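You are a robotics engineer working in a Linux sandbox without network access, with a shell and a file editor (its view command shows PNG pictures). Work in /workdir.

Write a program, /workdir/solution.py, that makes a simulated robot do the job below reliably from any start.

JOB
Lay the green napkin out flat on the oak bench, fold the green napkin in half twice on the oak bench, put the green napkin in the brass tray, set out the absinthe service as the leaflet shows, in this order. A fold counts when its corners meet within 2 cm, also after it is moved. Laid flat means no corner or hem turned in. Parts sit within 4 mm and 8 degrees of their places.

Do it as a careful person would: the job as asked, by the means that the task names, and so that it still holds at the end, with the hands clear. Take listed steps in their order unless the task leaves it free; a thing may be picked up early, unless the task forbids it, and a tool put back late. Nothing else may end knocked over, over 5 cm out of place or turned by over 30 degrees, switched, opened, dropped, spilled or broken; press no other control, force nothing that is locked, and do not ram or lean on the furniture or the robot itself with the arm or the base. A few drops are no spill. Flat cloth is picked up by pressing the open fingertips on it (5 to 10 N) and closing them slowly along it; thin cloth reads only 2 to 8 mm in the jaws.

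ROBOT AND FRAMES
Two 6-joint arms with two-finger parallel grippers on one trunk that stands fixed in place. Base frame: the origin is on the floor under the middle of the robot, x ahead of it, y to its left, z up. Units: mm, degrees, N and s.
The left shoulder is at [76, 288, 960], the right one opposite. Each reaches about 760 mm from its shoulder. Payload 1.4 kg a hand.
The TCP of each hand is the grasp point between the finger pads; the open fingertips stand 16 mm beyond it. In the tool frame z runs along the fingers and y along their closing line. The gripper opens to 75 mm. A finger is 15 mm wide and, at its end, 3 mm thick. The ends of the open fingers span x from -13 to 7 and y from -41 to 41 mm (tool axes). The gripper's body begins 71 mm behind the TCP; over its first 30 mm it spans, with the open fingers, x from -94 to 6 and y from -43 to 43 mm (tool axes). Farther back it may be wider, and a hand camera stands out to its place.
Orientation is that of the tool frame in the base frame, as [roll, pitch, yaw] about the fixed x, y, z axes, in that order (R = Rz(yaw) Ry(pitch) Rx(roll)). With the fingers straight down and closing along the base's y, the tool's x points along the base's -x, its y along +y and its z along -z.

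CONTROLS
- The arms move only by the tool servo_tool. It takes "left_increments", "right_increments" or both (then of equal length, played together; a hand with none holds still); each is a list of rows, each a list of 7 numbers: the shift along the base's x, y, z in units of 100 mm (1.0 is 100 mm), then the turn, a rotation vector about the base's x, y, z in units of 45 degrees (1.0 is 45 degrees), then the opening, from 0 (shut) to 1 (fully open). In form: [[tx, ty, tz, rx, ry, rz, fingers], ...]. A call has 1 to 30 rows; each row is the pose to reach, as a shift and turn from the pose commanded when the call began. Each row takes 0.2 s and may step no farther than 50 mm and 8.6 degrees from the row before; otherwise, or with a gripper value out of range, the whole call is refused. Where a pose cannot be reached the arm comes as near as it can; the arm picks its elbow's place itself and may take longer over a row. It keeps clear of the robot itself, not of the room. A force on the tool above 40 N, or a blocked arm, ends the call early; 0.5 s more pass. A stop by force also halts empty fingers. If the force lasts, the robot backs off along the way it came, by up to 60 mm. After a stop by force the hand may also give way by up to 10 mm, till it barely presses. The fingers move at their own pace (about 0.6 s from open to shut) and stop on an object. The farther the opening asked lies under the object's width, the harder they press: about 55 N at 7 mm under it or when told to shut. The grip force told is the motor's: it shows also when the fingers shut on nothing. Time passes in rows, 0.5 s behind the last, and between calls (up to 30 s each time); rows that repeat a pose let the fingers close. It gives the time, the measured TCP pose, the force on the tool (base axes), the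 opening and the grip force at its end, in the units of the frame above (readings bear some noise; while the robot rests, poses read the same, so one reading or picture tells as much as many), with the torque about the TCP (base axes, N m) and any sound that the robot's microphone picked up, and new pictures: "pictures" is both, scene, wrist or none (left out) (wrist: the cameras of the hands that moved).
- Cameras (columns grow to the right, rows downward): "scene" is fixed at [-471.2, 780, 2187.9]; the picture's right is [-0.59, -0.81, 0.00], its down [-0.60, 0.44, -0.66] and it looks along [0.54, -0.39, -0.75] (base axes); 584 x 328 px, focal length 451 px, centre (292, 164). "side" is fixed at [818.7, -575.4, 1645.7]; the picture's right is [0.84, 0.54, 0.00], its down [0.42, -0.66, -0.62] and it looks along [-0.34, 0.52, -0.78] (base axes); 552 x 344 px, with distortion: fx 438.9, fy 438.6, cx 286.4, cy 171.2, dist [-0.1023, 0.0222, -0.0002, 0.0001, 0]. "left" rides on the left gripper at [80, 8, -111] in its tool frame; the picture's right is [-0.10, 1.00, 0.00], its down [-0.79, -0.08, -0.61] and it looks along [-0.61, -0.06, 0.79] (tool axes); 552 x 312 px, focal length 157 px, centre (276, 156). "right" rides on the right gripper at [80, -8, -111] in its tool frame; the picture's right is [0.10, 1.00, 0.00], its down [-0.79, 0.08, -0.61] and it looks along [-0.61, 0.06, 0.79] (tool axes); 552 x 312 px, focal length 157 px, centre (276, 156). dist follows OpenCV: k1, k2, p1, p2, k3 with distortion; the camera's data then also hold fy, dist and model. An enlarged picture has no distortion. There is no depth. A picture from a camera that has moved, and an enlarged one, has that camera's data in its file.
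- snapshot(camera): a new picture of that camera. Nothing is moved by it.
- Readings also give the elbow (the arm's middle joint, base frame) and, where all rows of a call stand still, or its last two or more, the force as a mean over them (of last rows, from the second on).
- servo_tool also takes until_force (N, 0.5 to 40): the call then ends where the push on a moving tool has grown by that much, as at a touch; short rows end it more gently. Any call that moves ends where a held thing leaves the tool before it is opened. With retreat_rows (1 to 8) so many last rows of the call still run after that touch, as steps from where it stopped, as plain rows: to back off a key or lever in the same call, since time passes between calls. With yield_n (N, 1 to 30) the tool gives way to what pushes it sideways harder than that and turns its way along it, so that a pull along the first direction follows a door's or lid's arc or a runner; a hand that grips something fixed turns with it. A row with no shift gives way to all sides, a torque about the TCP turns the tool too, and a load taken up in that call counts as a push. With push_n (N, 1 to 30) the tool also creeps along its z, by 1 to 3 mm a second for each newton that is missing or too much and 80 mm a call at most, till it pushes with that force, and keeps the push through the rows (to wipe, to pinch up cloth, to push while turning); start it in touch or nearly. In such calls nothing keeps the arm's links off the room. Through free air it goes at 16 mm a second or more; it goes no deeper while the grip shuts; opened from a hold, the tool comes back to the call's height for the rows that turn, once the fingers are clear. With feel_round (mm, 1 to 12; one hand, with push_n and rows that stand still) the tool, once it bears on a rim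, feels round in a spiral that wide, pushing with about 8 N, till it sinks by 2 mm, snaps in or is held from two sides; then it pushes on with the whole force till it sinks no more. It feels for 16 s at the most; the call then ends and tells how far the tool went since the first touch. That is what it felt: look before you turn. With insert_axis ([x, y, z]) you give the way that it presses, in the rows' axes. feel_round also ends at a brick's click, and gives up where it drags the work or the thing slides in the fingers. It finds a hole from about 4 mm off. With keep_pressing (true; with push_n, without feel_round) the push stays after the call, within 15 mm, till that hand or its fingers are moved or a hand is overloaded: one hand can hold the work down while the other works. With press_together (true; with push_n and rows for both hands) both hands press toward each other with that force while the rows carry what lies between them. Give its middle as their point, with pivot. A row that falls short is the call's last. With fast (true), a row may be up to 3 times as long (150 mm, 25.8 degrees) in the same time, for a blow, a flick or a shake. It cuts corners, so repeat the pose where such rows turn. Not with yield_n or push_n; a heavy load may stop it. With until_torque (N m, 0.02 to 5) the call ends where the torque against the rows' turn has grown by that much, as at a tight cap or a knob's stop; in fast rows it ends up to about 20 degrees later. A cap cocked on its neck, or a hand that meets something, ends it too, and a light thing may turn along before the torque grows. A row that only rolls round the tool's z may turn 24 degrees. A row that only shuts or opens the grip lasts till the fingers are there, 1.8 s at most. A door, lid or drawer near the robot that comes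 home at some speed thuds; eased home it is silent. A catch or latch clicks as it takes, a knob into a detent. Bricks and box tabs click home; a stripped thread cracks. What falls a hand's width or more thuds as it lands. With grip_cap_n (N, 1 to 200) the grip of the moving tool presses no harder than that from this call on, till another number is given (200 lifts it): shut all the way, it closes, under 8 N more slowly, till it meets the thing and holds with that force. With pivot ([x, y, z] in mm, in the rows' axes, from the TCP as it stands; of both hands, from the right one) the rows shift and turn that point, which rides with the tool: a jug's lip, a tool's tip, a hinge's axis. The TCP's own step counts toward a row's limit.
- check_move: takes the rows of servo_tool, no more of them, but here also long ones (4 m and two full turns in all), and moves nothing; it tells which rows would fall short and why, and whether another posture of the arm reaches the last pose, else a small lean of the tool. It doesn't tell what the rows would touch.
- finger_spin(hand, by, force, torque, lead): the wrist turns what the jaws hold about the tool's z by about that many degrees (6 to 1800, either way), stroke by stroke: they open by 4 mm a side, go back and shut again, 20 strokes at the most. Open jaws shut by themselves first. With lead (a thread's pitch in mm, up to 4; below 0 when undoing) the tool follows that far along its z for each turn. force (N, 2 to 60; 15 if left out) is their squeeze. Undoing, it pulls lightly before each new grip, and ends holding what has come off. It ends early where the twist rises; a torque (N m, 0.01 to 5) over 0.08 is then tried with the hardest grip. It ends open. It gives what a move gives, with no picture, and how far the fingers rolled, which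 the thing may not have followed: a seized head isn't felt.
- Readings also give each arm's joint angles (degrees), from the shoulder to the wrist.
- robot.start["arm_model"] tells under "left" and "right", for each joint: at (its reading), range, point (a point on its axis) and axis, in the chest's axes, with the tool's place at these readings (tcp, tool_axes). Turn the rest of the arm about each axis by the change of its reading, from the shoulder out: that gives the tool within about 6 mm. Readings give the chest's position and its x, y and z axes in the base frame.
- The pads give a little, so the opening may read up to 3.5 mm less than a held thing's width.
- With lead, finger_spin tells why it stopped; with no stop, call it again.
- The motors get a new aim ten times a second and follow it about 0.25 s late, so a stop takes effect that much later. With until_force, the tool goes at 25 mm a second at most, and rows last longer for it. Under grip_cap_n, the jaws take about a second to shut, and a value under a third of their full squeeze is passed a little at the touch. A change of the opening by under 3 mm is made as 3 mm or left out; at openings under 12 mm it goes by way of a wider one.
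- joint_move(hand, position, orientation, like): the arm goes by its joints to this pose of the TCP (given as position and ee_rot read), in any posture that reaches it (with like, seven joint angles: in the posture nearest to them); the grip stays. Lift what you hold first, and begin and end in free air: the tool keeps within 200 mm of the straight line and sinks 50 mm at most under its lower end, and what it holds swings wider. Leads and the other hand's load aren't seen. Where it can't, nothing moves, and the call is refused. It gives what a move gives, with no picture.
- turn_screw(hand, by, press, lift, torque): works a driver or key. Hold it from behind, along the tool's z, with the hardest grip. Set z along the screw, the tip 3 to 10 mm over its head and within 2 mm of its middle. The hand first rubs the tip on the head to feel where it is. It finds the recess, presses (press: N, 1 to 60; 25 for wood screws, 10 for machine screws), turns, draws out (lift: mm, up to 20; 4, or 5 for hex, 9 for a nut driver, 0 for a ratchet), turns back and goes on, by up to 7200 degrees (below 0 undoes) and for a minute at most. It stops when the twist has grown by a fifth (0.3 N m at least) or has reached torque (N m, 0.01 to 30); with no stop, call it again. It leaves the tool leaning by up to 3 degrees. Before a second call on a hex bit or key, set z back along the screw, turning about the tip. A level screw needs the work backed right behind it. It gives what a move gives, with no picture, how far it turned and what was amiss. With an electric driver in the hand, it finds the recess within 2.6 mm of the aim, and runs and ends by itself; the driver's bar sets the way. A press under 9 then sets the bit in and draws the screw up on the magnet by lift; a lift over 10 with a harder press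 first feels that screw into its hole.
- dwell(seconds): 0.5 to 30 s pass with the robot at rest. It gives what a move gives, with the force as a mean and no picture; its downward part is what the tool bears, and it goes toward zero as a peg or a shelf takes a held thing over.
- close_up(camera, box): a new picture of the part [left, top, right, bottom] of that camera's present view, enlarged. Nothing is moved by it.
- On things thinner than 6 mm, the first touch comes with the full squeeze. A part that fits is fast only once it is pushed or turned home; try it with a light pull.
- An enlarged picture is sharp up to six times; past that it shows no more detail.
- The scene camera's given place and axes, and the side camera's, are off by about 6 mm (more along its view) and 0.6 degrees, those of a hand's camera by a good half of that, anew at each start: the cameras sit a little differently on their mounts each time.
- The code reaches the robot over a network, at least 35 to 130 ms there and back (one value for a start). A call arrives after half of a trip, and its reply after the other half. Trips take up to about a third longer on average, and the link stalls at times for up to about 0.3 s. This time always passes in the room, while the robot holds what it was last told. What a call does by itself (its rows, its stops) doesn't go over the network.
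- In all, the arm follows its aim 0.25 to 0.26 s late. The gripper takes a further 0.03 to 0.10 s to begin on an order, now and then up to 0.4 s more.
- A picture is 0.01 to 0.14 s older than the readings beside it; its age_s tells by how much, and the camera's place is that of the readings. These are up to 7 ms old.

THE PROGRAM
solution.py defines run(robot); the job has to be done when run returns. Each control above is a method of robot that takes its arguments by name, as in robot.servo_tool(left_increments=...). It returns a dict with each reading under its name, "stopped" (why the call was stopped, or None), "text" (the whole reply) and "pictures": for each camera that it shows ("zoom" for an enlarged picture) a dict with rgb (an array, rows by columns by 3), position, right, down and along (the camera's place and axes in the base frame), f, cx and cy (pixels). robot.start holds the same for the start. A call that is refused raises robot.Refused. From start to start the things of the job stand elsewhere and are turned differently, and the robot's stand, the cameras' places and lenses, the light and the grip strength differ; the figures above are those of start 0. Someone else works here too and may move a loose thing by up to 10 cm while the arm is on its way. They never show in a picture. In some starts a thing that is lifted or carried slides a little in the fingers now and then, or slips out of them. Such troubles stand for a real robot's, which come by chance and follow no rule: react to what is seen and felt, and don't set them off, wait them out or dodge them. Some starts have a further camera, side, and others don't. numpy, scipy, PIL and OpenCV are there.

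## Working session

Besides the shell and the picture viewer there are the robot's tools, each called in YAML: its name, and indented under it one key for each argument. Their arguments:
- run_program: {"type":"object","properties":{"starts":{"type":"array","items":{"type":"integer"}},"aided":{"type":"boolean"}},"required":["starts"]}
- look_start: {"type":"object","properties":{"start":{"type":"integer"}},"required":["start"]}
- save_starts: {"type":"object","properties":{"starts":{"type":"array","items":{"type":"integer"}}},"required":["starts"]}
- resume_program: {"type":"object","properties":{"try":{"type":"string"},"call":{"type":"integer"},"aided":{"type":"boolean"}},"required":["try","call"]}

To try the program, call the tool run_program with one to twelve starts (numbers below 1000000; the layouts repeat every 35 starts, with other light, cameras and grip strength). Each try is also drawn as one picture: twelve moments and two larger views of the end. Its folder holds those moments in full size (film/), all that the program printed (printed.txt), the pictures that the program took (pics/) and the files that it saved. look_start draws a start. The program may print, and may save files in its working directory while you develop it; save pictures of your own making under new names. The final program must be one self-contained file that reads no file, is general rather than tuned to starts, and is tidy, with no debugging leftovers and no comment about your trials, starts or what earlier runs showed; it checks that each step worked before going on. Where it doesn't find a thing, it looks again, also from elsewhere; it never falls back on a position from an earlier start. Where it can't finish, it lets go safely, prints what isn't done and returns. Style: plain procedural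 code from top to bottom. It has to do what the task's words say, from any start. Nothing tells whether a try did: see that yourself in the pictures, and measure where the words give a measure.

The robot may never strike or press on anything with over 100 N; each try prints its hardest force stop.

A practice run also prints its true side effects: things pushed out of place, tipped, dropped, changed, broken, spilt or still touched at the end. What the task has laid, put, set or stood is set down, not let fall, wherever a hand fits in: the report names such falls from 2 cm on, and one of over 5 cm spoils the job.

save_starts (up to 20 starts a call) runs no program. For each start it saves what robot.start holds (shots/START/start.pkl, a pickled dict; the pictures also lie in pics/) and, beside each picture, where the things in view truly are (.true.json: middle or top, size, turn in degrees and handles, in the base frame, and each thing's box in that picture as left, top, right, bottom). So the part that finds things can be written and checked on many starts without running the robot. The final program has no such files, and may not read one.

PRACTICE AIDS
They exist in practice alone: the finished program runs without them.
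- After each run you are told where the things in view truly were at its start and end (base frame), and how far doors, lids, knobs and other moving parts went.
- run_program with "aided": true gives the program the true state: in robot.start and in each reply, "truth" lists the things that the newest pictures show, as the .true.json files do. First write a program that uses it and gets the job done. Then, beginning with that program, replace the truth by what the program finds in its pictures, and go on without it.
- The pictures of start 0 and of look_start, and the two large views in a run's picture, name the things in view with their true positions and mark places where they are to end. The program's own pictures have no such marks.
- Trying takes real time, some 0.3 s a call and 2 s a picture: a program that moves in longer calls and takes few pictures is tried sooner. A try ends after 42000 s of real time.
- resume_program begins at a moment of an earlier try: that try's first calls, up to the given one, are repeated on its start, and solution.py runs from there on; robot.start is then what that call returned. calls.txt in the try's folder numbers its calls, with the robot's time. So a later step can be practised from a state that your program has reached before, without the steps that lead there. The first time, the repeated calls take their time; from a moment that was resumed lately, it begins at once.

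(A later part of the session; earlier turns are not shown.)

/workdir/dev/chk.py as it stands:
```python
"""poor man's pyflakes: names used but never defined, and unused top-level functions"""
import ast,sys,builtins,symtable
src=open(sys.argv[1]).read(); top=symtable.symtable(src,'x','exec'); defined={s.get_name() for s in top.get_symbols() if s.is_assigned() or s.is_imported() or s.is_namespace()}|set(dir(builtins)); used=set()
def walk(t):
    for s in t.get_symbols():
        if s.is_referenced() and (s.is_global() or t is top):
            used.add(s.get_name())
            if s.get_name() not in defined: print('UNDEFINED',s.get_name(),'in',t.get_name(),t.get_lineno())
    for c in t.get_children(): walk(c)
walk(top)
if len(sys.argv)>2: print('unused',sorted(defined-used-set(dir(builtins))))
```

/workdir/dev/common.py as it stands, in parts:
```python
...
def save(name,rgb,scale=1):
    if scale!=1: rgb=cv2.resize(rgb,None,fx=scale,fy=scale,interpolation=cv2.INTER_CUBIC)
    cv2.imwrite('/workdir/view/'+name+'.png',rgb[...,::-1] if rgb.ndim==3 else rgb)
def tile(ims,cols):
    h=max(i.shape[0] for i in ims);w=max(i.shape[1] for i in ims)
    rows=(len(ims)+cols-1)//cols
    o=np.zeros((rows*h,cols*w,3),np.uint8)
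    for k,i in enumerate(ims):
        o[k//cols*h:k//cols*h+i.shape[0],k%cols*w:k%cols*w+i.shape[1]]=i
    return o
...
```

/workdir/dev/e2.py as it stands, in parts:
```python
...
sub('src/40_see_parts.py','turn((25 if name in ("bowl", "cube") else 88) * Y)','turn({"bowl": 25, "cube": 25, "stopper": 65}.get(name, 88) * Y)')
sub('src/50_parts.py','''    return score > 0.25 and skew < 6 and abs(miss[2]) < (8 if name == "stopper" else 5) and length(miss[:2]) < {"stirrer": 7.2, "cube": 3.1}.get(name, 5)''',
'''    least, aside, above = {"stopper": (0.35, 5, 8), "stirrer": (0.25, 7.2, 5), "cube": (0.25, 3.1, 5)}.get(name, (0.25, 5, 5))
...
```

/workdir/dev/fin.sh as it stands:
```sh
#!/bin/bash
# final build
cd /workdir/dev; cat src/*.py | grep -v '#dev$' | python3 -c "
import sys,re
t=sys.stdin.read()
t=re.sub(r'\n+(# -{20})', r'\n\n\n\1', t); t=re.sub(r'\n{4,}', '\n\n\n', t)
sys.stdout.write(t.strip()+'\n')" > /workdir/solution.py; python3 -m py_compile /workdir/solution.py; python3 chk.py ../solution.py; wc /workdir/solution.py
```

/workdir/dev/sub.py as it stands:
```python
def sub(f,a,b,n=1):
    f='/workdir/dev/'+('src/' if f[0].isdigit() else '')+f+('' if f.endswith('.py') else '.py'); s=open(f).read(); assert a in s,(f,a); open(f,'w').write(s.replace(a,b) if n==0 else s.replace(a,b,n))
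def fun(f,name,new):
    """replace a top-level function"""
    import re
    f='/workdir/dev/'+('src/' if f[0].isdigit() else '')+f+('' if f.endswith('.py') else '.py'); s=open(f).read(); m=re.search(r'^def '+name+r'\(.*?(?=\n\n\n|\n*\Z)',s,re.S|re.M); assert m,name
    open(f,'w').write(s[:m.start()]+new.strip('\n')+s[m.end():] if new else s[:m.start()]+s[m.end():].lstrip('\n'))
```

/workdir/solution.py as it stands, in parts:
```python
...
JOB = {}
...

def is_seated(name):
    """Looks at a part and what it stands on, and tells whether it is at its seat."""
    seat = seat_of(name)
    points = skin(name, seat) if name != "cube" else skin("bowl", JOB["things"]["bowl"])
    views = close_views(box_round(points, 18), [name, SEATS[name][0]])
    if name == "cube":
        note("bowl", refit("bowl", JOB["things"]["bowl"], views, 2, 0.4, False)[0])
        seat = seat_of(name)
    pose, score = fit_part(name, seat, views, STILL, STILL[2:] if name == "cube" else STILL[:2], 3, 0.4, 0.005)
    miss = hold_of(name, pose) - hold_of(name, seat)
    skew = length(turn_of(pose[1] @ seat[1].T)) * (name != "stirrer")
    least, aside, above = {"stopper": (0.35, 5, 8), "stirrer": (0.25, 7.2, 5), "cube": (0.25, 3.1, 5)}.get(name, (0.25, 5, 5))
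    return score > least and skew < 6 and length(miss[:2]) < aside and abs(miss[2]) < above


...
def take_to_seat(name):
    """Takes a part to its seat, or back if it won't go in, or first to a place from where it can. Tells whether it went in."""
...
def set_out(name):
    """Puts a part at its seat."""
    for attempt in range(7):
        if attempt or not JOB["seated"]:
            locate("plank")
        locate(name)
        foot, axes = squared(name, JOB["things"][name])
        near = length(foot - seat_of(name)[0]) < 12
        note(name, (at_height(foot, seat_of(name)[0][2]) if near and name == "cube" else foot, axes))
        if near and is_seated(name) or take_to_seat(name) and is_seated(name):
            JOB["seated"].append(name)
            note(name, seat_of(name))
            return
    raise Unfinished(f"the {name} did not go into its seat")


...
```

run_program:
  starts: [1050,1051,1052,1053,1055,1056,1057,1058,1059,1060,1061,1062]

```text
start 1050: the program ran to its end; ended at 2073 s after 893 calls; force stops 0; side effects: none; picture: runs/128_start1050/film.png
truly, at the start (base frame, mm): green napkin middle [499.0, 104.0, 758.0], its own corners [[436.0, 115.0, 736.0], [488.0, -4.0, 736.0], [492.0, 109.0, 806.0], [510.0, 226.0, 736.0]], 18% lying open; oak bench top [587.0, 220.0, 735.0], turned -90.0 degrees; linen tray top [439.0, 413.0, 739.0], turned -93.0 degrees; walnut serving plank middle [515.0, -259.0, 766.0], turned -91.0 degrees; reservoir glass middle [247.0, -173.0, 789.0], turned 176.0 degrees; small carafe middle [411.0, -188.0, 800.0], turned -63.0 degrees; absinthe miniature middle [394.0, -285.0, 784.0], turned -148.0 degrees; dripper bowl middle [282.0, -248.0, 756.0], turned -173.0 degrees; absinthe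 sugar cube middle [304.0, -149.0, 752.0], turned -151.0 degrees; carafe stopper middle [294.0, -391.0, 759.0], turned 71.0 degrees; stirrer middle [369.0, -371.0, 803.0], turned -91.0 degrees; absinthe board middle [401.0, -258.0, 753.0], turned -91.0 degrees
truly, at the end (base frame, mm): green napkin middle [442.0, 418.0, 741.0], its own corners [[527.0, 324.0, 743.0], [525.0, 323.0, 740.0], [526.0, 322.0, 741.0], [527.0, 324.0, 742.0]], 25% lying open; oak bench top [587.0, 220.0, 735.0], turned -90.0 degrees; linen tray top [439.0, 418.0, 739.0], turned -94.0 degrees; walnut serving plank middle [516.0, -259.0, 766.0], turned -91.0 degrees; reservoir glass middle [517.0, -180.0, 797.0], turned 177.0 degrees; small carafe middle [516.0, -254.0, 808.0], turned -77.0 degrees; absinthe miniature middle [515.0, -311.0, 792.0], turned -148.0 degrees; dripper bowl middle [516.0, -180.0, 843.0], turned 116.0 degrees; absinthe sugar cube middle [516.0, -181.0, 842.0], turned 179.0 degrees; carafe stopper middle [515.0, -255.0, 866.0], turned 72.0 degrees; stirrer middle [515.0, -359.0, 821.0], turned -108.0 degrees; absinthe board middle [401.0, -258.0, 753.0], turned -91.0 degrees; brass tray middle [439.0, 418.0, 746.0], turned -94.0 degrees

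start 1051: the program ran to its end; ended at 2059 s after 899 calls; force stops 0; side effects: none; picture: runs/128_start1051/film.png
truly, at the start (base frame, mm): green napkin middle [500.0, 104.0, 758.0], its own corners [[436.0, 114.0, 736.0], [488.0, -4.0, 736.0], [503.0, 129.0, 802.0], [514.0, 226.0, 738.0]], 18% lying open; oak bench top [587.0, 220.0, 735.0], turned -90.0 degrees; linen tray top [410.0, 353.0, 739.0], turned -89.0 degrees; walnut serving plank middle [507.0, -250.0, 766.0], turned -87.0 degrees; reservoir glass middle [394.0, -168.0, 789.0], turned 99.0 degrees; small carafe middle [385.0, -253.0, 800.0], turned 84.0 degrees; absinthe miniature middle [268.0, -318.0, 784.0], turned -67.0 degrees; dripper bowl middle [312.0, -176.0, 756.0], turned -87.0 degrees; absinthe sugar cube middle [438.0, -240.0, 752.0], turned 80.0 degrees; carafe stopper middle [432.0, -322.0, 759.0], turned -102.0 degrees; stirrer middle [368.0, -372.0, 804.0], turned -87.0 degrees; absinthe board middle [392.0, -256.0, 753.0], turned -87.0 degrees; brass tray middle [410.0, 353.0, 746.0], turned -89.0 degrees
truly, at the end (base frame, mm): green napkin middle [416.0, 346.0, 741.0], its own corners [[495.0, 260.0, 745.0], [505.0, 251.0, 744.0], [506.0, 251.0, 745.0], [496.0, 251.0, 744.0]], 26% lying open; oak bench top [587.0, 220.0, 735.0], turned -90.0 degrees; linen tray top [409.0, 364.0, 739.0], turned -91.0 degrees; walnut serving plank middle [507.0, -250.0, 766.0], turned -87.0 degrees; reservoir glass middle [503.0, -172.0, 797.0], turned 102.0 degrees; small carafe middle [507.0, -244.0, 808.0], turned 86.0 degrees; absinthe miniature middle [510.0, -301.0, 792.0], turned -64.0 degrees; dripper bowl middle [503.0, -173.0, 843.0], turned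 -88.0 degrees; absinthe sugar cube middle [503.0, -172.0, 842.0], turned 93.0 degrees; carafe stopper middle [507.0, -244.0, 866.0], turned -100.0 degrees; stirrer middle [512.0, -351.0, 821.0], turned -91.0 degrees; brass tray middle [409.0, 364.0, 746.0], turned -91.0 degrees; absinthe board middle [392.0, -256.0, 753.0], turned -87.0 degrees

start 1052: the program ran to its end; ended at 1429 s after 635 calls; force stops 0; side effects: none; picture: runs/128_start1052/film.png
truly, at the start (base frame, mm): green napkin middle [499.0, 104.0, 758.0], its own corners [[436.0, 115.0, 736.0], [488.0, -4.0, 736.0], [492.0, 109.0, 806.0], [510.0, 226.0, 736.0]], 18% lying open; oak bench top [587.0, 220.0, 735.0], turned -90.0 degrees; linen tray top [426.0, 388.0, 739.0], turned -102.0 degrees; walnut serving plank middle [516.0, -253.0, 766.0], turned -92.0 degrees; reservoir glass middle [419.0, -155.0, 789.0], turned -92.0 degrees; small carafe middle [416.0, -240.0, 800.0], turned -92.0 degrees; absinthe miniature middle [304.0, -370.0, 784.0], turned -125.0 degrees; dripper bowl middle [328.0, -162.0, 756.0], turned -92.0 degrees; absinthe sugar cube middle [258.0, -259.0, 752.0], turned 160.0 degrees; carafe stopper middle [265.0, -197.0, 759.0], turned 148.0 degrees; stirrer middle [368.0, -361.0, 803.0], turned -92.0 degrees; absinthe board middle [401.0, -249.0, 753.0], turned -92.0 degrees; brass tray middle [426.0, 388.0, 746.0], turned -102.0 degrees
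truly, at the end (base frame, mm): green napkin middle [408.0, 393.0, 741.0], its own corners [[454.0, 279.0, 745.0], [451.0, 272.0, 740.0], [453.0, 274.0, 740.0], [450.0, 276.0, 745.0]], 26% lying open; oak bench top [587.0, 220.0, 735.0], turned -90.0 degrees; linen tray top [423.0, 401.0, 739.0], turned -108.0 degrees; walnut serving plank middle [516.0, -252.0, 766.0], turned -92.0 degrees; reservoir glass middle [518.0, -175.0, 797.0], turned -93.0 degrees; small carafe middle [516.0, -245.0, 808.0], turned -92.0 degrees; absinthe miniature middle [514.0, -306.0, 792.0], turned -127.0 degrees; dripper bowl middle [519.0, -175.0, 843.0], turned -93.0 degrees; absinthe sugar cube middle [519.0, -174.0, 842.0], turned 179.0 degrees; carafe stopper middle [516.0, -246.0, 866.0], turned 145.0 degrees; stirrer middle [512.0, -348.0, 821.0], turned -89.0 degrees; absinthe board middle [401.0, -249.0, 753.0], turned -92.0 degrees; brass tray middle [423.0, 401.0, 746.0], turned -108.0 degrees

start 1053: the program ran to its end; ended at 1703 s after 756 calls; force stops 0; side effects: none; picture: runs/128_start1053/film.png
truly, at the start (base frame, mm): green napkin middle [499.0, 104.0, 758.0], its own corners [[436.0, 115.0, 736.0], [488.0, -4.0, 736.0], [492.0, 109.0, 806.0], [510.0, 226.0, 736.0]], 18% lying open; oak bench top [587.0, 220.0, 735.0], turned -90.0 degrees; linen tray top [433.0, 417.0, 739.0], turned -75.0 degrees; walnut serving plank middle [528.0, -303.0, 766.0], turned 89.0 degrees; reservoir glass middle [400.0, -168.0, 789.0], turned -91.0 degrees; small carafe middle [425.0, -353.0, 800.0], turned 78.0 degrees; absinthe miniature middle [224.0, -387.0, 784.0], turned 169.0 degrees; dripper bowl middle [310.0, -177.0, 756.0], turned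 -91.0 degrees; absinthe sugar cube middle [294.0, -106.0, 743.0], turned 13.0 degrees; carafe stopper middle [251.0, -187.0, 759.0], turned 174.0 degrees; stirrer middle [353.0, -374.0, 803.0], turned -91.0 degrees; absinthe board middle [384.0, -263.0, 753.0], turned -91.0 degrees
truly, at the end (base frame, mm): green napkin middle [421.0, 417.0, 741.0], its own corners [[521.0, 344.0, 743.0], [517.0, 337.0, 740.0], [522.0, 340.0, 740.0], [519.0, 338.0, 741.0]], 26% lying open; oak bench top [587.0, 220.0, 735.0], turned -90.0 degrees; linen tray top [418.0, 430.0, 739.0], turned -81.0 degrees; walnut serving plank middle [529.0, -303.0, 766.0], turned 89.0 degrees; reservoir glass middle [528.0, -380.0, 797.0], turned -91.0 degrees; small carafe middle [529.0, -311.0, 808.0], turned 76.0 degrees; absinthe miniature middle [530.0, -252.0, 792.0], turned 167.0 degrees; dripper bowl middle [528.0, -381.0, 843.0], turned -62.0 degrees; absinthe sugar cube middle [528.0, -381.0, 842.0], turned 0.0 degrees; carafe stopper middle [529.0, -311.0, 866.0], turned 171.0 degrees; stirrer middle [531.0, -205.0, 821.0], turned -97.0 degrees; absinthe board middle [384.0, -263.0, 753.0], turned -91.0 degrees; brass tray middle [418.0, 430.0, 746.0], turned -81.0 degrees

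start 1055: the program ran to its end; ended at 1460 s after 654 calls; force stops 0; side effects: none; picture: runs/128_start1055/film.png
truly, at the start (base frame, mm): green napkin middle [499.0, 104.0, 758.0], its own corners [[436.0, 115.0, 736.0], [488.0, -4.0, 736.0], [492.0, 109.0, 806.0], [510.0, 226.0, 736.0]], 18% lying open; oak bench top [587.0, 220.0, 735.0], turned -90.0 degrees; linen tray top [402.0, 467.0, 739.0], turned -93.0 degrees; walnut serving plank middle [501.0, -261.0, 766.0], turned -88.0 degrees; reservoir glass middle [331.0, -158.0, 789.0], turned -75.0 degrees; small carafe middle [394.0, -284.0, 800.0], turned -113.0 degrees; absinthe miniature middle [428.0, -370.0, 784.0], turned -158.0 degrees; dripper bowl middle [238.0, -165.0, 756.0], turned -74.0 degrees; absinthe sugar cube middle [285.0, -418.0, 743.0], turned 113.0 degrees; carafe stopper middle [228.0, -238.0, 759.0], turned 90.0 degrees; stirrer middle [360.0, -378.0, 803.0], turned -88.0 degrees; absinthe board middle [387.0, -264.0, 753.0], turned -88.0 degrees; brass tray middle [402.0, 467.0, 746.0], turned -93.0 degrees
truly, at the end (base frame, mm): green napkin middle [404.0, 465.0, 741.0], its own corners [[492.0, 376.0, 745.0], [489.0, 371.0, 740.0], [489.0, 369.0, 741.0], [490.0, 375.0, 742.0]], 26% lying open; oak bench top [587.0, 220.0, 735.0], turned -90.0 degrees; linen tray top [402.0, 467.0, 739.0], turned -93.0 degrees; walnut serving plank middle [502.0, -261.0, 766.0], turned -88.0 degrees; reservoir glass middle [500.0, -182.0, 797.0], turned -73.0 degrees; small carafe middle [500.0, -256.0, 808.0], turned -111.0 degrees; absinthe miniature middle [502.0, -312.0, 792.0], turned -156.0 degrees; dripper bowl middle [499.0, -182.0, 843.0],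 turned -58.0 degrees; absinthe sugar cube middle [496.0, -182.0, 842.0], turned -116.0 degrees; carafe stopper middle [500.0, -256.0, 867.0], turned 75.0 degrees; stirrer middle [503.0, -361.0, 821.0], turned -91.0 degrees; absinthe board middle [387.0, -264.0, 753.0], turned -88.0 degrees; brass tray middle [402.0, 467.0, 746.0], turned -93.0 degrees

start 1056: the program ran to its end; ended at 1491 s after 693 calls; force stops 0; side effects: none; picture: runs/128_start1056/film.png
truly, at the start (base frame, mm): green napkin middle [499.0, 104.0, 758.0], its own corners [[436.0, 115.0, 736.0], [488.0, -4.0, 736.0], [492.0, 109.0, 806.0], [510.0, 226.0, 736.0]], 18% lying open; oak bench top [587.0, 220.0, 735.0], turned -90.0 degrees; linen tray top [401.0, 405.0, 739.0], turned -61.0 degrees; walnut serving plank middle [499.0, -262.0, 766.0], turned -88.0 degrees; reservoir glass middle [401.0, -207.0, 789.0], turned -174.0 degrees; small carafe middle [400.0, -289.0, 800.0], turned -91.0 degrees; absinthe miniature middle [399.0, -379.0, 784.0], turned 130.0 degrees; dripper bowl middle [250.0, -220.0, 756.0], turned -80.0 degrees; absinthe sugar cube middle [237.0, -294.0, 752.0], turned -22.0 degrees; carafe stopper middle [298.0, -394.0, 759.0], turned -21.0 degrees; stirrer middle [359.0, -381.0, 804.0], turned -88.0 degrees; absinthe board middle [384.0, -267.0, 753.0], turned -88.0 degrees; small wooden bin middle [700.0, -280.0, 772.0], turned -73.0 degrees; brass tray middle [401.0, 405.0, 746.0], turned -61.0 degrees
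truly, at the end (base frame, mm): green napkin middle [387.0, 419.0, 741.0], its own corners [[361.0, 304.0, 745.0], [359.0, 293.0, 740.0], [358.0, 290.0, 741.0], [357.0, 298.0, 742.0]], 26% lying open; oak bench top [587.0, 220.0, 735.0], turned -90.0 degrees; linen tray top [404.0, 422.0, 739.0], turned -52.0 degrees; walnut serving plank middle [499.0, -262.0, 766.0], turned -88.0 degrees; reservoir glass middle [497.0, -185.0, 797.0], turned -172.0 degrees; small carafe middle [499.0, -257.0, 808.0], turned -88.0 degrees; absinthe miniature middle [502.0, -315.0, 792.0], turned 132.0 degrees; dripper bowl middle [497.0, -187.0, 843.0], turned -79.0 degrees; carafe stopper middle [499.0, -256.0, 867.0], turned -22.0 degrees; stirrer middle [504.0, -360.0, 821.0], turned -87.0 degrees; absinthe board middle [384.0, -267.0, 753.0], turned -88.0 degrees; brass tray middle [404.0, 422.0, 746.0], turned -52.0 degrees; small wooden bin middle [700.0, -280.0, 772.0], turned -73.0 degrees

start 1057: the program ran to its end; ended at 1647 s after 746 calls; force stops 0; side effects: none; picture: runs/128_start1057/film.png
truly, at the start (base frame, mm): green napkin middle [499.0, 104.0, 758.0], its own corners [[436.0, 115.0, 736.0], [488.0, -4.0, 736.0], [492.0, 109.0, 806.0], [510.0, 226.0, 736.0]], 18% lying open; oak bench top [587.0, 220.0, 735.0], turned -90.0 degrees; linen tray top [413.0, 407.0, 739.0], turned -90.0 degrees; walnut serving plank middle [491.0, -194.0, 766.0], turned -89.0 degrees; reservoir glass middle [399.0, -161.0, 789.0], turned -88.0 degrees; small carafe middle [260.0, -375.0, 800.0], turned -138.0 degrees; absinthe miniature middle [407.0, -379.0, 784.0], turned 66.0 degrees; dripper bowl middle [265.0, -133.0, 756.0], turned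 73.0 degrees; absinthe sugar cube middle [326.0, -384.0, 752.0], turned 31.0 degrees; carafe stopper middle [272.0, -226.0, 759.0], turned -42.0 degrees; stirrer middle [361.0, -370.0, 803.0], turned -88.0 degrees; absinthe board middle [387.0, -257.0, 753.0], turned -88.0 degrees; brass tray middle [413.0, 407.0, 746.0], turned -90.0 degrees
truly, at the end (base frame, mm): green napkin middle [404.0, 433.0, 741.0], its own corners [[484.0, 334.0, 743.0], [485.0, 338.0, 740.0], [485.0, 335.0, 741.0], [482.0, 334.0, 741.0]], 26% lying open; oak bench top [587.0, 220.0, 735.0], turned -90.0 degrees; linen tray top [400.0, 425.0, 739.0], turned -101.0 degrees; walnut serving plank middle [492.0, -194.0, 766.0], turned -89.0 degrees; reservoir glass middle [491.0, -116.0, 797.0], turned -85.0 degrees; small carafe middle [493.0, -188.0, 808.0], turned -130.0 degrees; absinthe miniature middle [493.0, -246.0, 792.0], turned 69.0 degrees; dripper bowl middle [491.0, -116.0, 843.0], turned 96.0 degrees; absinthe sugar cube middle [488.0, -116.0, 842.0], turned 2.0 degrees; carafe stopper middle [493.0, -187.0, 866.0], turned -40.0 degrees; stirrer middle [492.0, -294.0, 821.0], turned -93.0 degrees; absinthe board middle [387.0, -257.0, 753.0], turned -88.0 degrees; brass tray middle [400.0, 425.0, 746.0], turned -101.0 degrees

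start 1058: the program ran to its end; ended at 1454 s after 680 calls; force stops 0; side effects: none; picture: runs/128_start1058/film.png
truly, at the start (base frame, mm): green napkin middle [499.0, 104.0, 758.0], its own corners [[436.0, 115.0, 736.0], [488.0, -4.0, 736.0], [492.0, 109.0, 806.0], [510.0, 226.0, 736.0]], 18% lying open; oak bench top [587.0, 220.0, 735.0], turned -90.0 degrees; linen tray top [410.0, 372.0, 739.0], turned -85.0 degrees; walnut serving plank middle [501.0, -266.0, 766.0], turned 89.0 degrees; reservoir glass middle [252.0, -316.0, 789.0], turned -179.0 degrees; small carafe middle [282.0, -129.0, 800.0], turned -140.0 degrees; absinthe miniature middle [401.0, -277.0, 784.0], turned -148.0 degrees; dripper bowl middle [381.0, -140.0, 756.0], turned 124.0 degrees; absinthe sugar cube middle [408.0, -367.0, 752.0], turned -91.0 degrees; carafe stopper middle [292.0, -250.0, 759.0], turned 30.0 degrees; stirrer middle [369.0, -373.0, 803.0], turned -89.0 degrees; absinthe board middle [397.0, -259.0, 753.0], turned -89.0 degrees; small wooden bin middle [671.0, -339.0, 772.0], turned -92.0 degrees; brass tray middle [410.0, 372.0, 746.0], turned -85.0 degrees
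truly, at the end (base frame, mm): green napkin middle [414.0, 386.0, 741.0], its own corners [[519.0, 315.0, 742.0], [515.0, 313.0, 740.0], [516.0, 312.0, 741.0], [519.0, 313.0, 741.0]], 26% lying open; oak bench top [587.0, 220.0, 735.0], turned -90.0 degrees; linen tray top [411.0, 383.0, 739.0], turned -84.0 degrees; walnut serving plank middle [501.0, -266.0, 766.0], turned 89.0 degrees; reservoir glass middle [499.0, -344.0, 797.0], turned -179.0 degrees; small carafe middle [502.0, -272.0, 808.0], turned -136.0 degrees; absinthe miniature middle [501.0, -215.0, 792.0], turned -149.0 degrees; dripper bowl middle [499.0, -344.0, 843.0], turned 119.0 degrees; absinthe sugar cube middle [499.0, -343.0, 842.0], turned -90.0 degrees; carafe stopper middle [502.0, -272.0, 866.0], turned 34.0 degrees; stirrer middle [501.0, -170.0, 821.0], turned -91.0 degrees; absinthe board middle [397.0, -259.0, 753.0], turned -89.0 degrees; brass tray middle [411.0, 383.0, 746.0], turned -84.0 degrees; small wooden bin middle [671.0, -339.0, 772.0], turned -92.0 degrees

start 1059: the program ran to its end; ended at 1386 s after 655 calls; force stops 0; side effects: none; picture: runs/128_start1059/film.png
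truly, at the start (base frame, mm): green napkin middle [499.0, 154.0, 758.0], its own corners [[436.0, 165.0, 736.0], [488.0, 46.0, 736.0], [492.0, 159.0, 806.0], [510.0, 276.0, 736.0]], 18% lying open; oak bench top [587.0, 270.0, 735.0], turned -90.0 degrees; linen tray top [419.0, 517.0, 739.0], turned -100.0 degrees; walnut serving plank middle [503.0, -206.0, 766.0], turned -88.0 degrees; reservoir glass middle [273.0, -221.0, 789.0], turned -71.0 degrees; small carafe middle [397.0, -163.0, 800.0], turned 52.0 degrees; absinthe miniature middle [409.0, -300.0, 784.0], turned -5.0 degrees; dripper bowl middle [314.0, -70.0, 754.0], turned -103.0 degrees; absinthe sugar cube middle [224.0, -132.0, 752.0], turned -5.0 degrees; carafe stopper middle [268.0, -304.0, 759.0], turned 106.0 degrees; stirrer middle [363.0, -326.0, 803.0], turned -88.0 degrees; absinthe board middle [388.0, -211.0, 753.0], turned -88.0 degrees; brass tray middle [419.0, 517.0, 746.0], turned -100.0 degrees
truly, at the end (base frame, mm): green napkin middle [429.0, 521.0, 742.0], its own corners [[510.0, 423.0, 742.0], [510.0, 424.0, 740.0], [510.0, 425.0, 741.0], [509.0, 423.0, 741.0]], 26% lying open; oak bench top [587.0, 270.0, 735.0], turned -90.0 degrees; linen tray top [419.0, 517.0, 739.0], turned -100.0 degrees; walnut serving plank middle [504.0, -206.0, 766.0], turned -88.0 degrees; reservoir glass middle [500.0, -128.0, 797.0], turned -57.0 degrees; small carafe middle [504.0, -200.0, 808.0], turned 52.0 degrees; absinthe miniature middle [507.0, -258.0, 792.0], turned -1.0 degrees; dripper bowl middle [500.0, -128.0, 843.0], turned -78.0 degrees; absinthe sugar cube middle [501.0, -129.0, 842.0], turned 69.0 degrees; carafe stopper middle [504.0, -200.0, 866.0], turned 111.0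 degrees; stirrer middle [507.0, -306.0, 821.0], turned -90.0 degrees; absinthe board middle [388.0, -211.0, 753.0], turned -88.0 degrees; brass tray middle [419.0, 517.0, 746.0], turned -100.0 degrees

start 1060: the program ran to its end; ended at 1420 s after 648 calls; force stops 0; side effects: none; picture: runs/128_start1060/film.png
truly, at the start (base frame, mm): green napkin middle [499.0, 104.0, 758.0], its own corners [[436.0, 115.0, 736.0], [488.0, -4.0, 736.0], [492.0, 109.0, 806.0], [510.0, 226.0, 736.0]], 18% lying open; oak bench top [587.0, 220.0, 735.0], turned -90.0 degrees; linen tray top [417.0, 377.0, 739.0], turned -98.0 degrees; walnut serving plank middle [500.0, -268.0, 766.0], turned -91.0 degrees; reservoir glass middle [394.0, -59.0, 761.0], turned -4.0 degrees; small carafe middle [366.0, -264.0, 800.0], turned 10.0 degrees; absinthe miniature middle [225.0, -335.0, 784.0], turned -56.0 degrees; dripper bowl middle [280.0, -205.0, 756.0], turned 155.0 degrees; absinthe sugar cube middle [294.0, -139.0, 752.0], turned -36.0 degrees; carafe stopper middle [243.0, -395.0, 759.0], turned 180.0 degrees; stirrer middle [354.0, -379.0, 803.0], turned -91.0 degrees; absinthe board middle [385.0, -267.0, 753.0], turned -91.0 degrees; brass tray middle [417.0, 377.0, 746.0], turned -98.0 degrees
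truly, at the end (base frame, mm): green napkin middle [411.0, 376.0, 741.0], its own corners [[491.0, 283.0, 742.0], [479.0, 275.0, 740.0], [492.0, 278.0, 740.0], [488.0, 274.0, 740.0]], 26% lying open; oak bench top [587.0, 220.0, 735.0], turned -90.0 degrees; linen tray top [416.0, 382.0, 739.0], turned -98.0 degrees; walnut serving plank middle [500.0, -268.0, 766.0], turned -91.0 degrees; reservoir glass middle [502.0, -190.0, 797.0], turned -155.0 degrees; small carafe middle [502.0, -262.0, 808.0], turned 9.0 degrees; absinthe miniature middle [501.0, -319.0, 792.0], turned -56.0 degrees; dripper bowl middle [502.0, -190.0, 843.0], turned 154.0 degrees; absinthe sugar cube middle [505.0, -191.0, 842.0], turned -1.0 degrees; carafe stopper middle [502.0, -262.0, 866.0], turned 178.0 degrees; stirrer middle [500.0, -365.0, 821.0], turned -88.0 degrees; absinthe board middle [385.0, -267.0, 753.0], turned -91.0 degrees; brass tray middle [416.0, 382.0, 746.0], turned -98.0 degrees

start 1061: the program ran to its end; ended at 1526 s after 672 calls; force stops 0; side effects: none; picture: runs/128_start1061/film.png
truly, at the start (base frame, mm): green napkin middle [501.0, 104.0, 758.0], its own corners [[436.0, 114.0, 736.0], [488.0, -4.0, 736.0], [502.0, 130.0, 801.0], [520.0, 221.0, 736.0]], 19% lying open; oak bench top [587.0, 220.0, 735.0], turned -90.0 degrees; linen tray top [402.0, 328.0, 739.0], turned -107.0 degrees; walnut serving plank middle [495.0, -257.0, 766.0], turned -87.0 degrees; reservoir glass middle [387.0, -63.0, 761.0], turned 2.0 degrees; small carafe middle [397.0, -209.0, 800.0], turned -7.0 degrees; absinthe miniature middle [291.0, -393.0, 784.0], turned 18.0 degrees; dripper bowl middle [245.0, -140.0, 756.0], turned -104.0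 degrees; absinthe sugar cube middle [420.0, -380.0, 752.0], turned -84.0 degrees; carafe stopper middle [222.0, -371.0, 759.0], turned -76.0 degrees; stirrer middle [357.0, -377.0, 804.0], turned -87.0 degrees; absinthe board middle [381.0, -263.0, 753.0], turned -87.0 degrees; brass tray middle [402.0, 328.0, 746.0], turned -107.0 degrees
truly, at the end (base frame, mm): green napkin middle [389.0, 343.0, 741.0], its own corners [[425.0, 221.0, 742.0], [421.0, 224.0, 740.0], [423.0, 219.0, 741.0], [421.0, 222.0, 742.0]], 26% lying open; oak bench top [587.0, 220.0, 735.0], turned -90.0 degrees; linen tray top [394.0, 340.0, 739.0], turned -117.0 degrees; walnut serving plank middle [496.0, -256.0, 766.0], turned -87.0 degrees; reservoir glass middle [490.0, -178.0, 797.0], turned 37.0 degrees; small carafe middle [496.0, -251.0, 808.0], turned -5.0 degrees; absinthe miniature middle [499.0, -307.0, 792.0], turned 21.0 degrees; dripper bowl middle [490.0, -177.0, 843.0], turned 168.0 degrees; absinthe sugar cube middle [491.0, -177.0, 842.0], turned -87.0 degrees; carafe stopper middle [495.0, -252.0, 866.0], turned -74.0 degrees; stirrer middle [503.0, -355.0, 821.0], turned -85.0 degrees; brass tray middle [394.0, 340.0, 746.0], turned -117.0 degrees; absinthe board middle [381.0, -263.0, 753.0], turned -87.0 degrees

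start 1062: the program ran to its end; ended at 1438 s after 632 calls; force stops 0; side effects: none; picture: runs/128_start1062/film.png
truly, at the start (base frame, mm): green napkin middle [499.0, 104.0, 758.0], its own corners [[436.0, 115.0, 736.0], [488.0, -4.0, 736.0], [492.0, 109.0, 806.0], [510.0, 226.0, 736.0]], 18% lying open; oak bench top [587.0, 220.0, 735.0], turned -90.0 degrees; linen tray top [393.0, 393.0, 739.0], turned -65.0 degrees; walnut serving plank middle [502.0, -284.0, 766.0], turned -98.0 degrees; reservoir glass middle [402.0, -166.0, 789.0], turned -92.0 degrees; small carafe middle [385.0, -250.0, 800.0], turned -136.0 degrees; absinthe miniature middle [267.0, -246.0, 784.0], turned 146.0 degrees; dripper bowl middle [288.0, -116.0, 754.0], turned -153.0 degrees; absinthe sugar cube middle [359.0, -334.0, 752.0], turned -178.0 degrees; carafe stopper middle [252.0, -350.0, 759.0], turned -88.0 degrees; stirrer middle [351.0, -371.0, 803.0], turned -92.0 degrees; absinthe board middle [384.0, -260.0, 753.0], turned -92.0 degrees; brass tray middle [393.0, 393.0, 746.0], turned -65.0 degrees
truly, at the end (base frame, mm): green napkin middle [398.0, 407.0, 741.0], its own corners [[368.0, 285.0, 742.0], [366.0, 286.0, 740.0], [368.0, 284.0, 740.0], [366.0, 284.0, 741.0]], 26% lying open; oak bench top [587.0, 220.0, 735.0], turned -90.0 degrees; linen tray top [398.0, 407.0, 739.0], turned -59.0 degrees; walnut serving plank middle [502.0, -284.0, 766.0], turned -98.0 degrees; reservoir glass middle [514.0, -207.0, 797.0], turned -99.0 degrees; small carafe middle [503.0, -279.0, 808.0], turned -129.0 degrees; absinthe miniature middle [496.0, -336.0, 792.0], turned 138.0 degrees; dripper bowl middle [515.0, -208.0, 843.0],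 turned 173.0 degrees; absinthe sugar cube middle [514.0, -207.0, 842.0], turned -98.0 degrees; carafe stopper middle [503.0, -279.0, 866.0], turned -80.0 degrees; stirrer middle [490.0, -382.0, 821.0], turned -88.0 degrees; absinthe board middle [384.0, -260.0, 753.0], turned -92.0 degrees; brass tray middle [398.0, 407.0, 746.0], turned -59.0 degrees
```

```bash
cd /workdir; cp solution.py dev/final_128.py; cp -r dev/src dev/src_128; ls runs/128_start1055 runs/128_start1055/film; ls runs/128_start1055/pics | tail -30 | tr '\n' ' '; cat runs/128_*/printed.txt | head
```

```text
runs/128_start1055:
calls.txt
film
film.png
pics
printed.txt
solution.py

runs/128_start1055/film:
00_0s.png
01_48s.png
02_128s.png
03_182s.png
04_260s.png
05_367s.png
06_457s.png
07_632s.png
08_873s.png
09_1077s.png
10_1260s.png
11_1460s.png
640_zoom.json 640_zoom.png 648_zoom.json 648_zoom.png 656_zoom.json 656_zoom.png 658_zoom.json 658_zoom.png 659_zoom.json 659_zoom.png 675_zoom.json 675_zoom.png 678_zoom.json 678_zoom.png 680_zoom.json 680_zoom.png 682_zoom.json 682_zoom.png 685_zoom.json 685_zoom.png 693_zoom.json 693_zoom.png 695_zoom.json 695_zoom.png 696_zoom.json 696_zoom.png 704_zoom.json 704_zoom.png 706_zoom.json 706_zoom.png 
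```

View /workdir/runs/128_start1056/film.png

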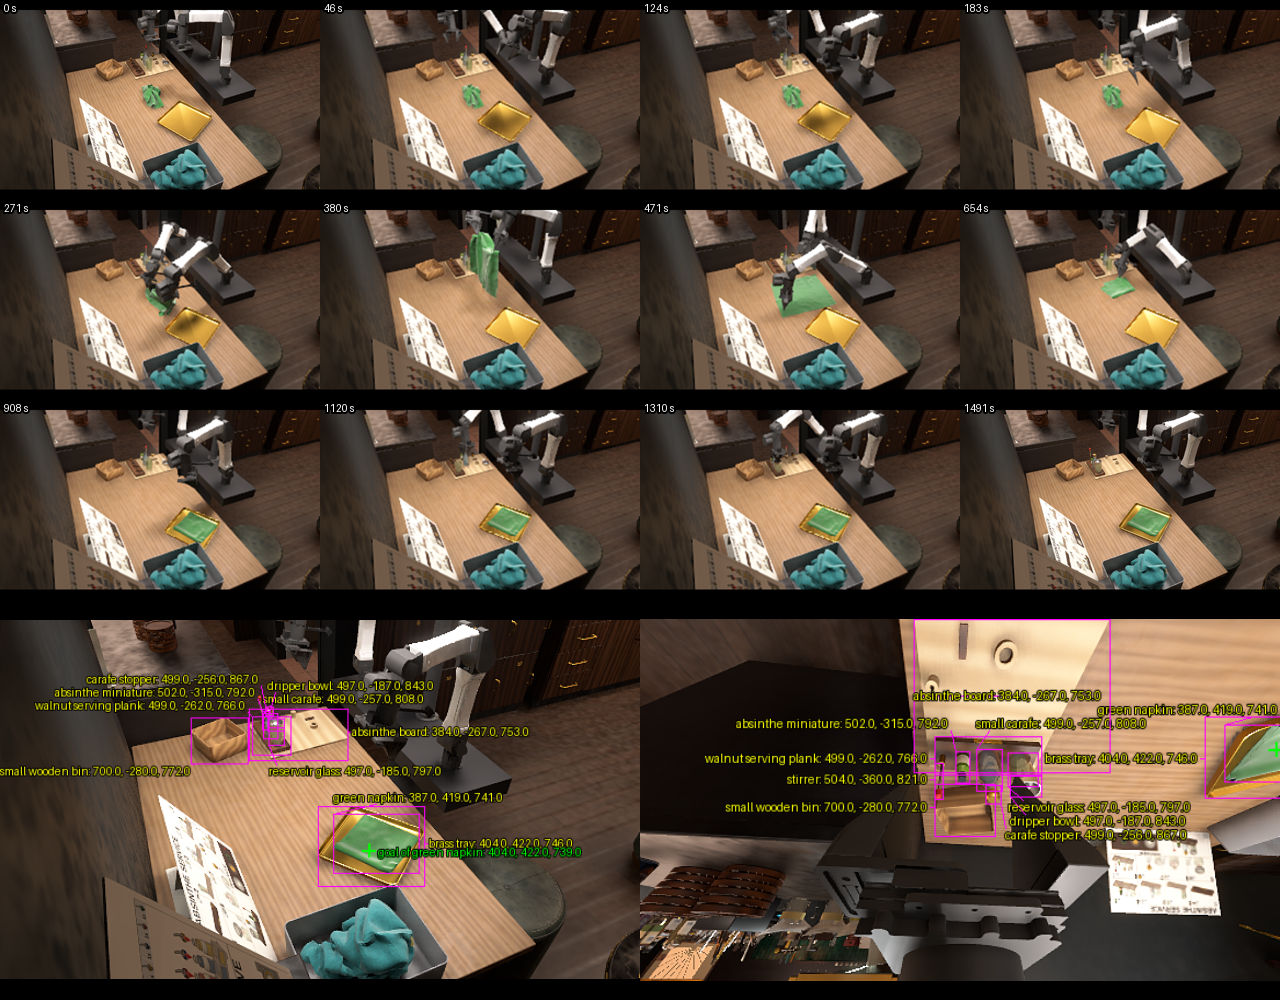

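```bash
cd /workdir/dev; python3 - <<'E'
from common import *
ims=[]
for s in (1055,1056,1059,1060,1057,1058):
    fs=sorted(glob.glob(f'/workdir/runs/128_start{s}/pics/*_zoom.png'),key=lambda f:int(os.path.basename(f).split('_')[0]))
    for f in fs[-19:-15]:
        im=cv2.imread(f)[...,::-1]; im=cv2.resize(im,(400,226),interpolation=cv2.INTER_AREA); cv2.putText(im,f'{s} '+os.path.basename(f)[:4],(3,14),0,.5,(255,255,0),1); ims.append(im)
save('z',tile(ims,4))
E
```

```text
(no output)
```

View /workdir/view/z.png

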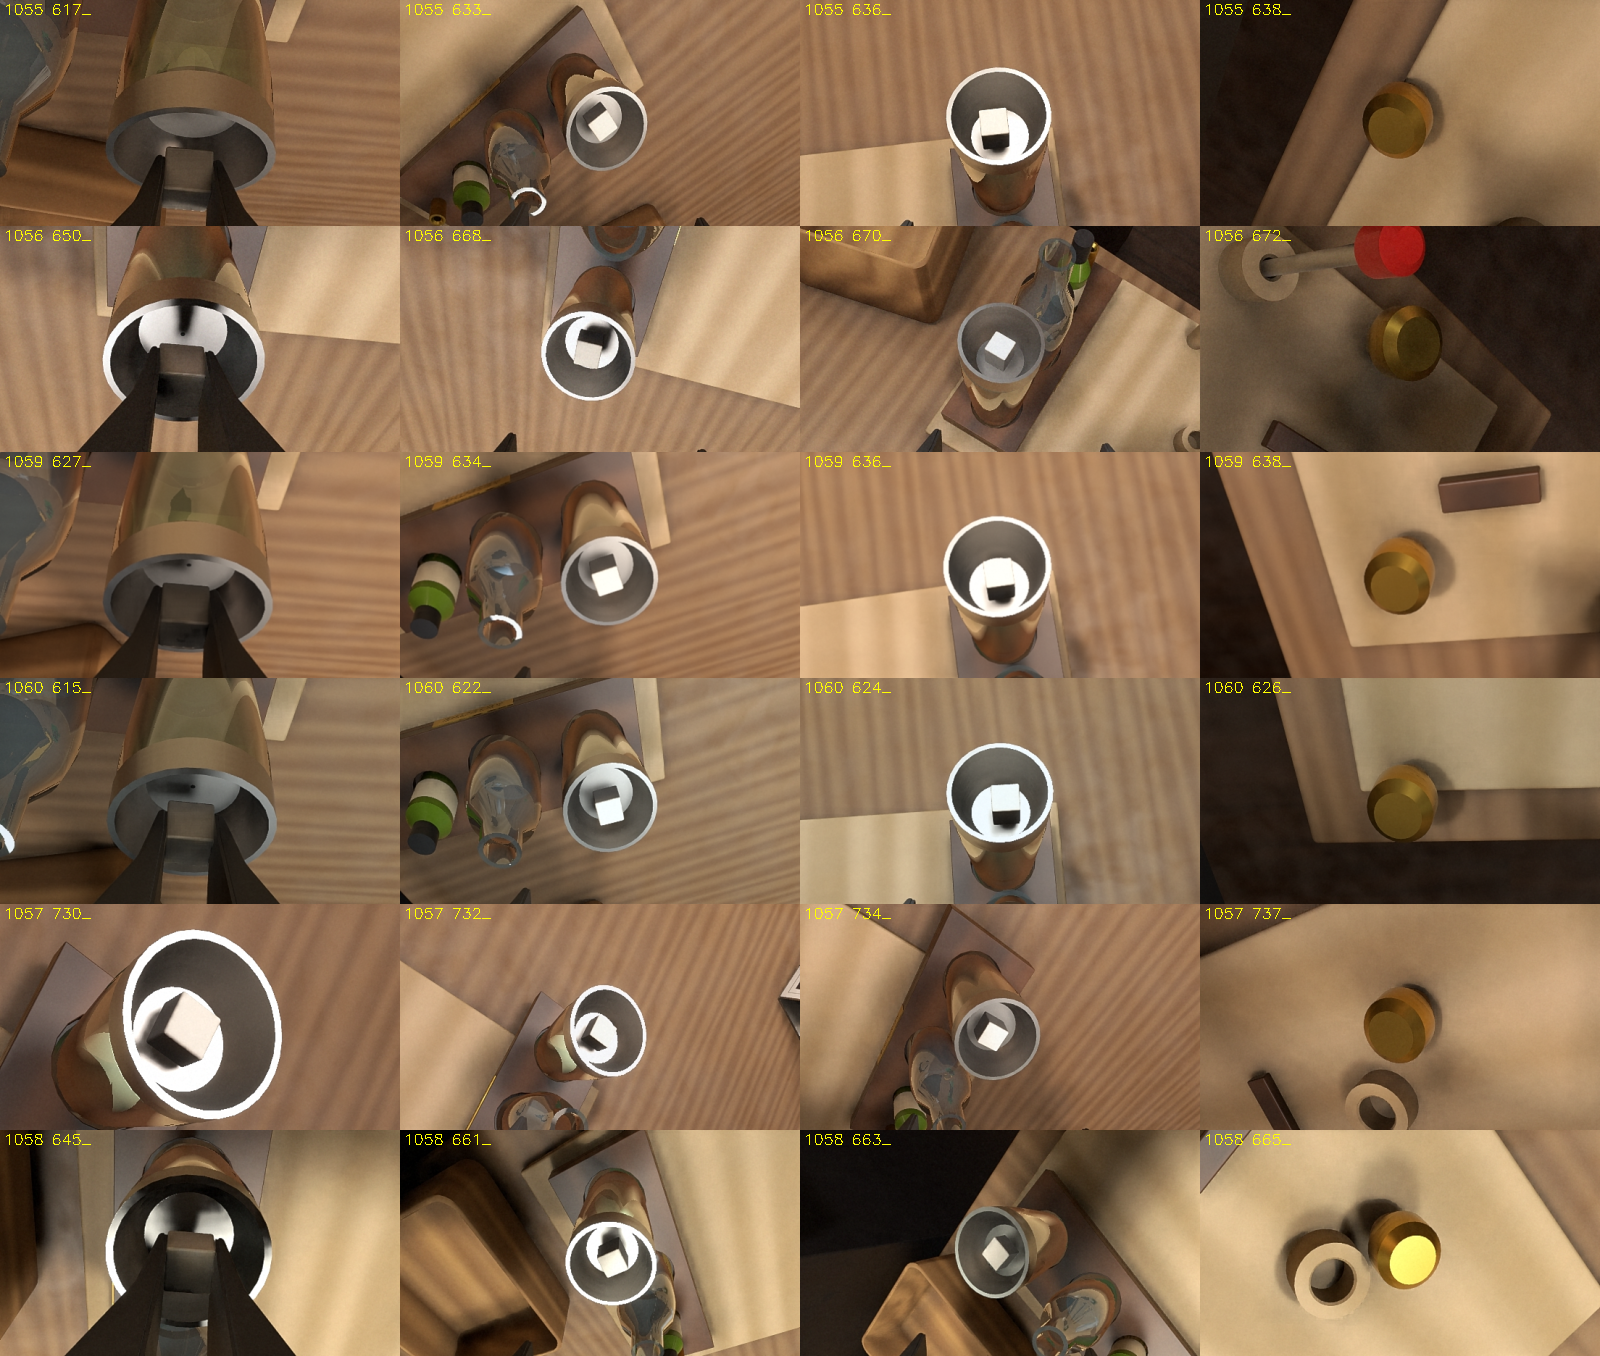

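```bash
cd /workdir/dev; grep -n "^def peek" -A12 devlog.py; grep -h -A1 "seated? cube" /workdir/runs/10[02]_*/dev.txt /workdir/runs/099_*/dev.txt | grep -v "^--" | paste - - | cut -c1-200; grep -n "^def seat_of" -A10 src/*.py; grep -n "^SEATS" -A4 src/*.py
```

```text
143:def peek(name, tag, snap=True):
144-    if snap and JOB['robot'].truth: spy_(f'{name} {tag}', seat_of(name)[0] + 25 * Z, 90)
145-    log('   TRUE', name, tag, true_miss(name))
146-def spy_(tag, c, half):
147-    t = JOB['robot'].truth; global log; keep, log = log, lambda *a: None; spy(tag, c, half); log = keep
148-def mine(p):
149-    p = np.array(p, float); return p + np.radians(1.5) * np.cross(Z, p - [150, -70, 0])
150-def corners_(c):
151-    print('   sides', length(c - np.roll(c, 1, 0)).round(), 'diag', length(c[:2] - c[2:]).round(), 'h', c[:, 2] - 736)
152-def jaws(hands, tag):
153-    for h in hands:
154-        if not JOB.get('jaws'): return
155-        im = look(h, box_round([fingertips(h)], 42))['rgb']; im = (255 * (im / 255.) ** .7).astype(np.uint8)
seated? cube [ 1.2  0.2 -0.2] 3.0 0.52	   TRUE cube end [1 0 0]t0y-3
seated? cube [-1.   0.4  0.2] 0.0 0.5	   TRUE cube end [-1  0  0]t0y1
seated? cube [-1.4 -0.8 -0.2] 1.0 0.49	   TRUE cube end [-1 -1  0]t0y-1
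seated? cube [ 3.2  0.2 -0. ] 2.0 0.49	   TRUE cube end [3 0 0]t90y42
seated? cube [3.2 0.2 0.2] 0.9 0.51	   TRUE cube end [3 0 0]t90y42
seated? cube [-0.4 -0.2 -0.2] 1.0 0.46	   TRUE cube end [0 0 0]t90y-41
seated? cube [ 0.2 -0.6  0.4] 0.0 0.45	   TRUE cube end [0 0 0]t0y0
seated? cube [ 3.2  1.  -0. ] 0.9 0.53	   TRUE cube end [4 1 0]t0y0
seated? cube [ 3.   0.8 -0. ] 1.0 0.55	   TRUE cube end [4 1 0]t0y0
seated? cube [0.4 0.  0.2] 1.0 0.52	   TRUE cube end [1 0 0]t0y0
seated? cube [ 0.4 -0.2  0.2] 1.0 0.46	   TRUE cube end [0 0 0]t0y0
seated? cube [-0.6 -0.8 -0.2] 0.0 0.55	   TRUE cube end [-1 -1  0]t0y1
seated? cube [ 0.4 -0.6 -0.2] 0.0 0.42	   TRUE cube end [0 0 0]t0y0
seated? cube [-0.6  0.6  0.2] 0.0 0.46	   TRUE cube end [-1  1  0]t0y-1
seated? cube [-3.8  2.4 -0.2] 0.9 0.56	   TRUE cube end [-4  3  0]t0y0
seated? cube [-4.   2.2 -0.2] 0.0 0.49	   TRUE cube end [-4  3  0]t0y0
seated? cube [ 1.   2.  -0.4] 2.0 0.53	   TRUE cube end [1 2 0]t0y0
seated? cube [ 0.8 -2.2  0.2] 0.0 0.45	   TRUE cube end [ 1 -3  0]t0y0
seated? cube [ 0.8  0.2 -0.4] 1.0 0.55	   TRUE cube end [0 0 0]t0y0
seated? cube [-1.  -0.6 -0.2] 0.9 0.43	   TRUE cube end [-1 -1  0]t0y1
seated? cube [0.  0.4 0.2] 0.9 0.44	   TRUE cube end [0 0 0]t0y-1
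seated? cube [ 0.6 -0.4 -0.2] 1.9 0.5	   TRUE cube end [0 0 0]t90y0
seated? cube [-1.2  0.2  0.2] 0.9 0.53	   TRUE cube end [-1  0  0]t0y0
seated? cube [-1.  -4.2  0. ] 0.9 0.46	   TRUE cube end [-1 -4  0]t0y1
seated? cube [-0.6 -3.9 -0.2] 2.9 0.47	   TRUE cube end [-1 -4  0]t0y1
seated? cube [ 1.6 -1.2  0.2] 2.0 0.41	   TRUE cube end [ 1 -1  0]t0y0
seated? cube [-0.8 -2.8  0.4] 1.0 0.45	   TRUE cube end [-1 -3  0]t0y-1
seated? cube [-5.7  0.  -2.5] 0.9 0.36	   TRUE cube end [-4  0  0]t0y0
seated? cube [-4.3  0.2 -0. ] 0.0 0.48	   TRUE cube end [-4  0  0]t0y0
seated? cube [ 0.6  1.2 -1.7] 0.0 0.33	   TRUE cube end [1 0 0]t0y0
seated? cube [ 0.4 -1.   0.2] 0.9 0.49	   TRUE cube end [ 0 -1  0]t0y0
seated? cube [ 0.2 -0.2 -0.6] 1.9 0.47	   TRUE cube end [ 1 -1  0]t90y1
seated? cube [-0.8 -0.8  0.4] 1.0 0.45	   TRUE cube end [-1 -1  0]t0y0
seated? cube [-0.4 -0.4  0. ] 0.0 0.47	   TRUE cube end [0 0 0]t90y0
seated? cube [-0.8 -0.2  0.2] 0.9 0.52	   TRUE cube end [0 0 0]t0y0
seated? cube [1.2 0.4 0.2] 0.9 0.48	   TRUE cube end [2 0 0]t0y0
seated? cube [-2.7 -0.6  3.9] 0.0 0.32	   TRUE cube end [-1 -1  0]t0y-1
seated? cube [0.4 0.6 0. ] 0.0 0.44	   TRUE cube end [1 1 0]t0y0
src/45_find_parts.py:26:def seat_of(name):
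src/45_find_parts.py-27-    base, place, _ = SEATS[name]
src/45_find_parts.py-28-    return within(JOB["things"][base], place)[0], JOB["things"]["plank"][1]
src/45_find_parts.py-29-
src/45_find_parts.py-30-
src/45_find_parts.py-31-def box_round(points, margin):
src/45_find_parts.py-32-    return np.stack(np.meshgrid(*np.transpose([np.min(points, 0) - margin, np.max(points, 0) + margin])), -1).reshape(-1, 3)
src/45_find_parts.py-33-
src/45_find_parts.py-34-
src/45_find_parts.py-35-def note(name, pose):
src/45_find_parts.py-36-    """Keeps in mind where a thing is, with all that is on it, and sets the posts that the arms keep clear of."""
src/45_find_parts.py:6:SEATS = {
src/45_find_parts.py-7-    "glass": ("plank", (-78, 0, 8), 8),
src/45_find_parts.py-8-    "carafe": ("plank", (-6, 0, 8), 8),
src/45_find_parts.py-9-    "miniature": ("plank", (52, 0, 8), 8),
src/45_find_parts.py-10-    "bowl": ("glass", (0, 0, 79.3), 11),
```

```bash
cd /workdir/dev; python3 - <<'E'
from sub import *
sub('50_parts','''def is_seated(name):
    """Looks at a part and what it stands on, and tells whether it is at its seat."""''','''def is_seated(name, tries):
    """Looks at a part and what it stands on, and tells whether it is at its seat. Nothing centres the cube, so at first it is judged strictly."""''')
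sub('50_parts','"cube": (0.25, 3.1, 5)}','"cube": (0.25, 2.2 + tries / 5, 5)}')
sub('50_parts','''    for attempt in range(7):
        if attempt or not JOB["seated"]:''','''    for tries in range(7):
        if tries or not JOB["seated"]:''')
sub('50_parts','if near and is_seated(name) or take_to_seat(name) and is_seated(name):','if near and is_seated(name, tries) or take_to_seat(name) and is_seated(name, tries):')
E
grep -n "is_seated" src/*.py; ./fin.sh; python3 chk.py ../solution.py x
```

```text
src/50_parts.py:306:def is_seated(name, tries):
src/50_parts.py:356:        if near and is_seated(name, tries) or take_to_seat(name) and is_seated(name, tries):
  2716  18635 139984 /workdir/solution.py
unused ['run']
```

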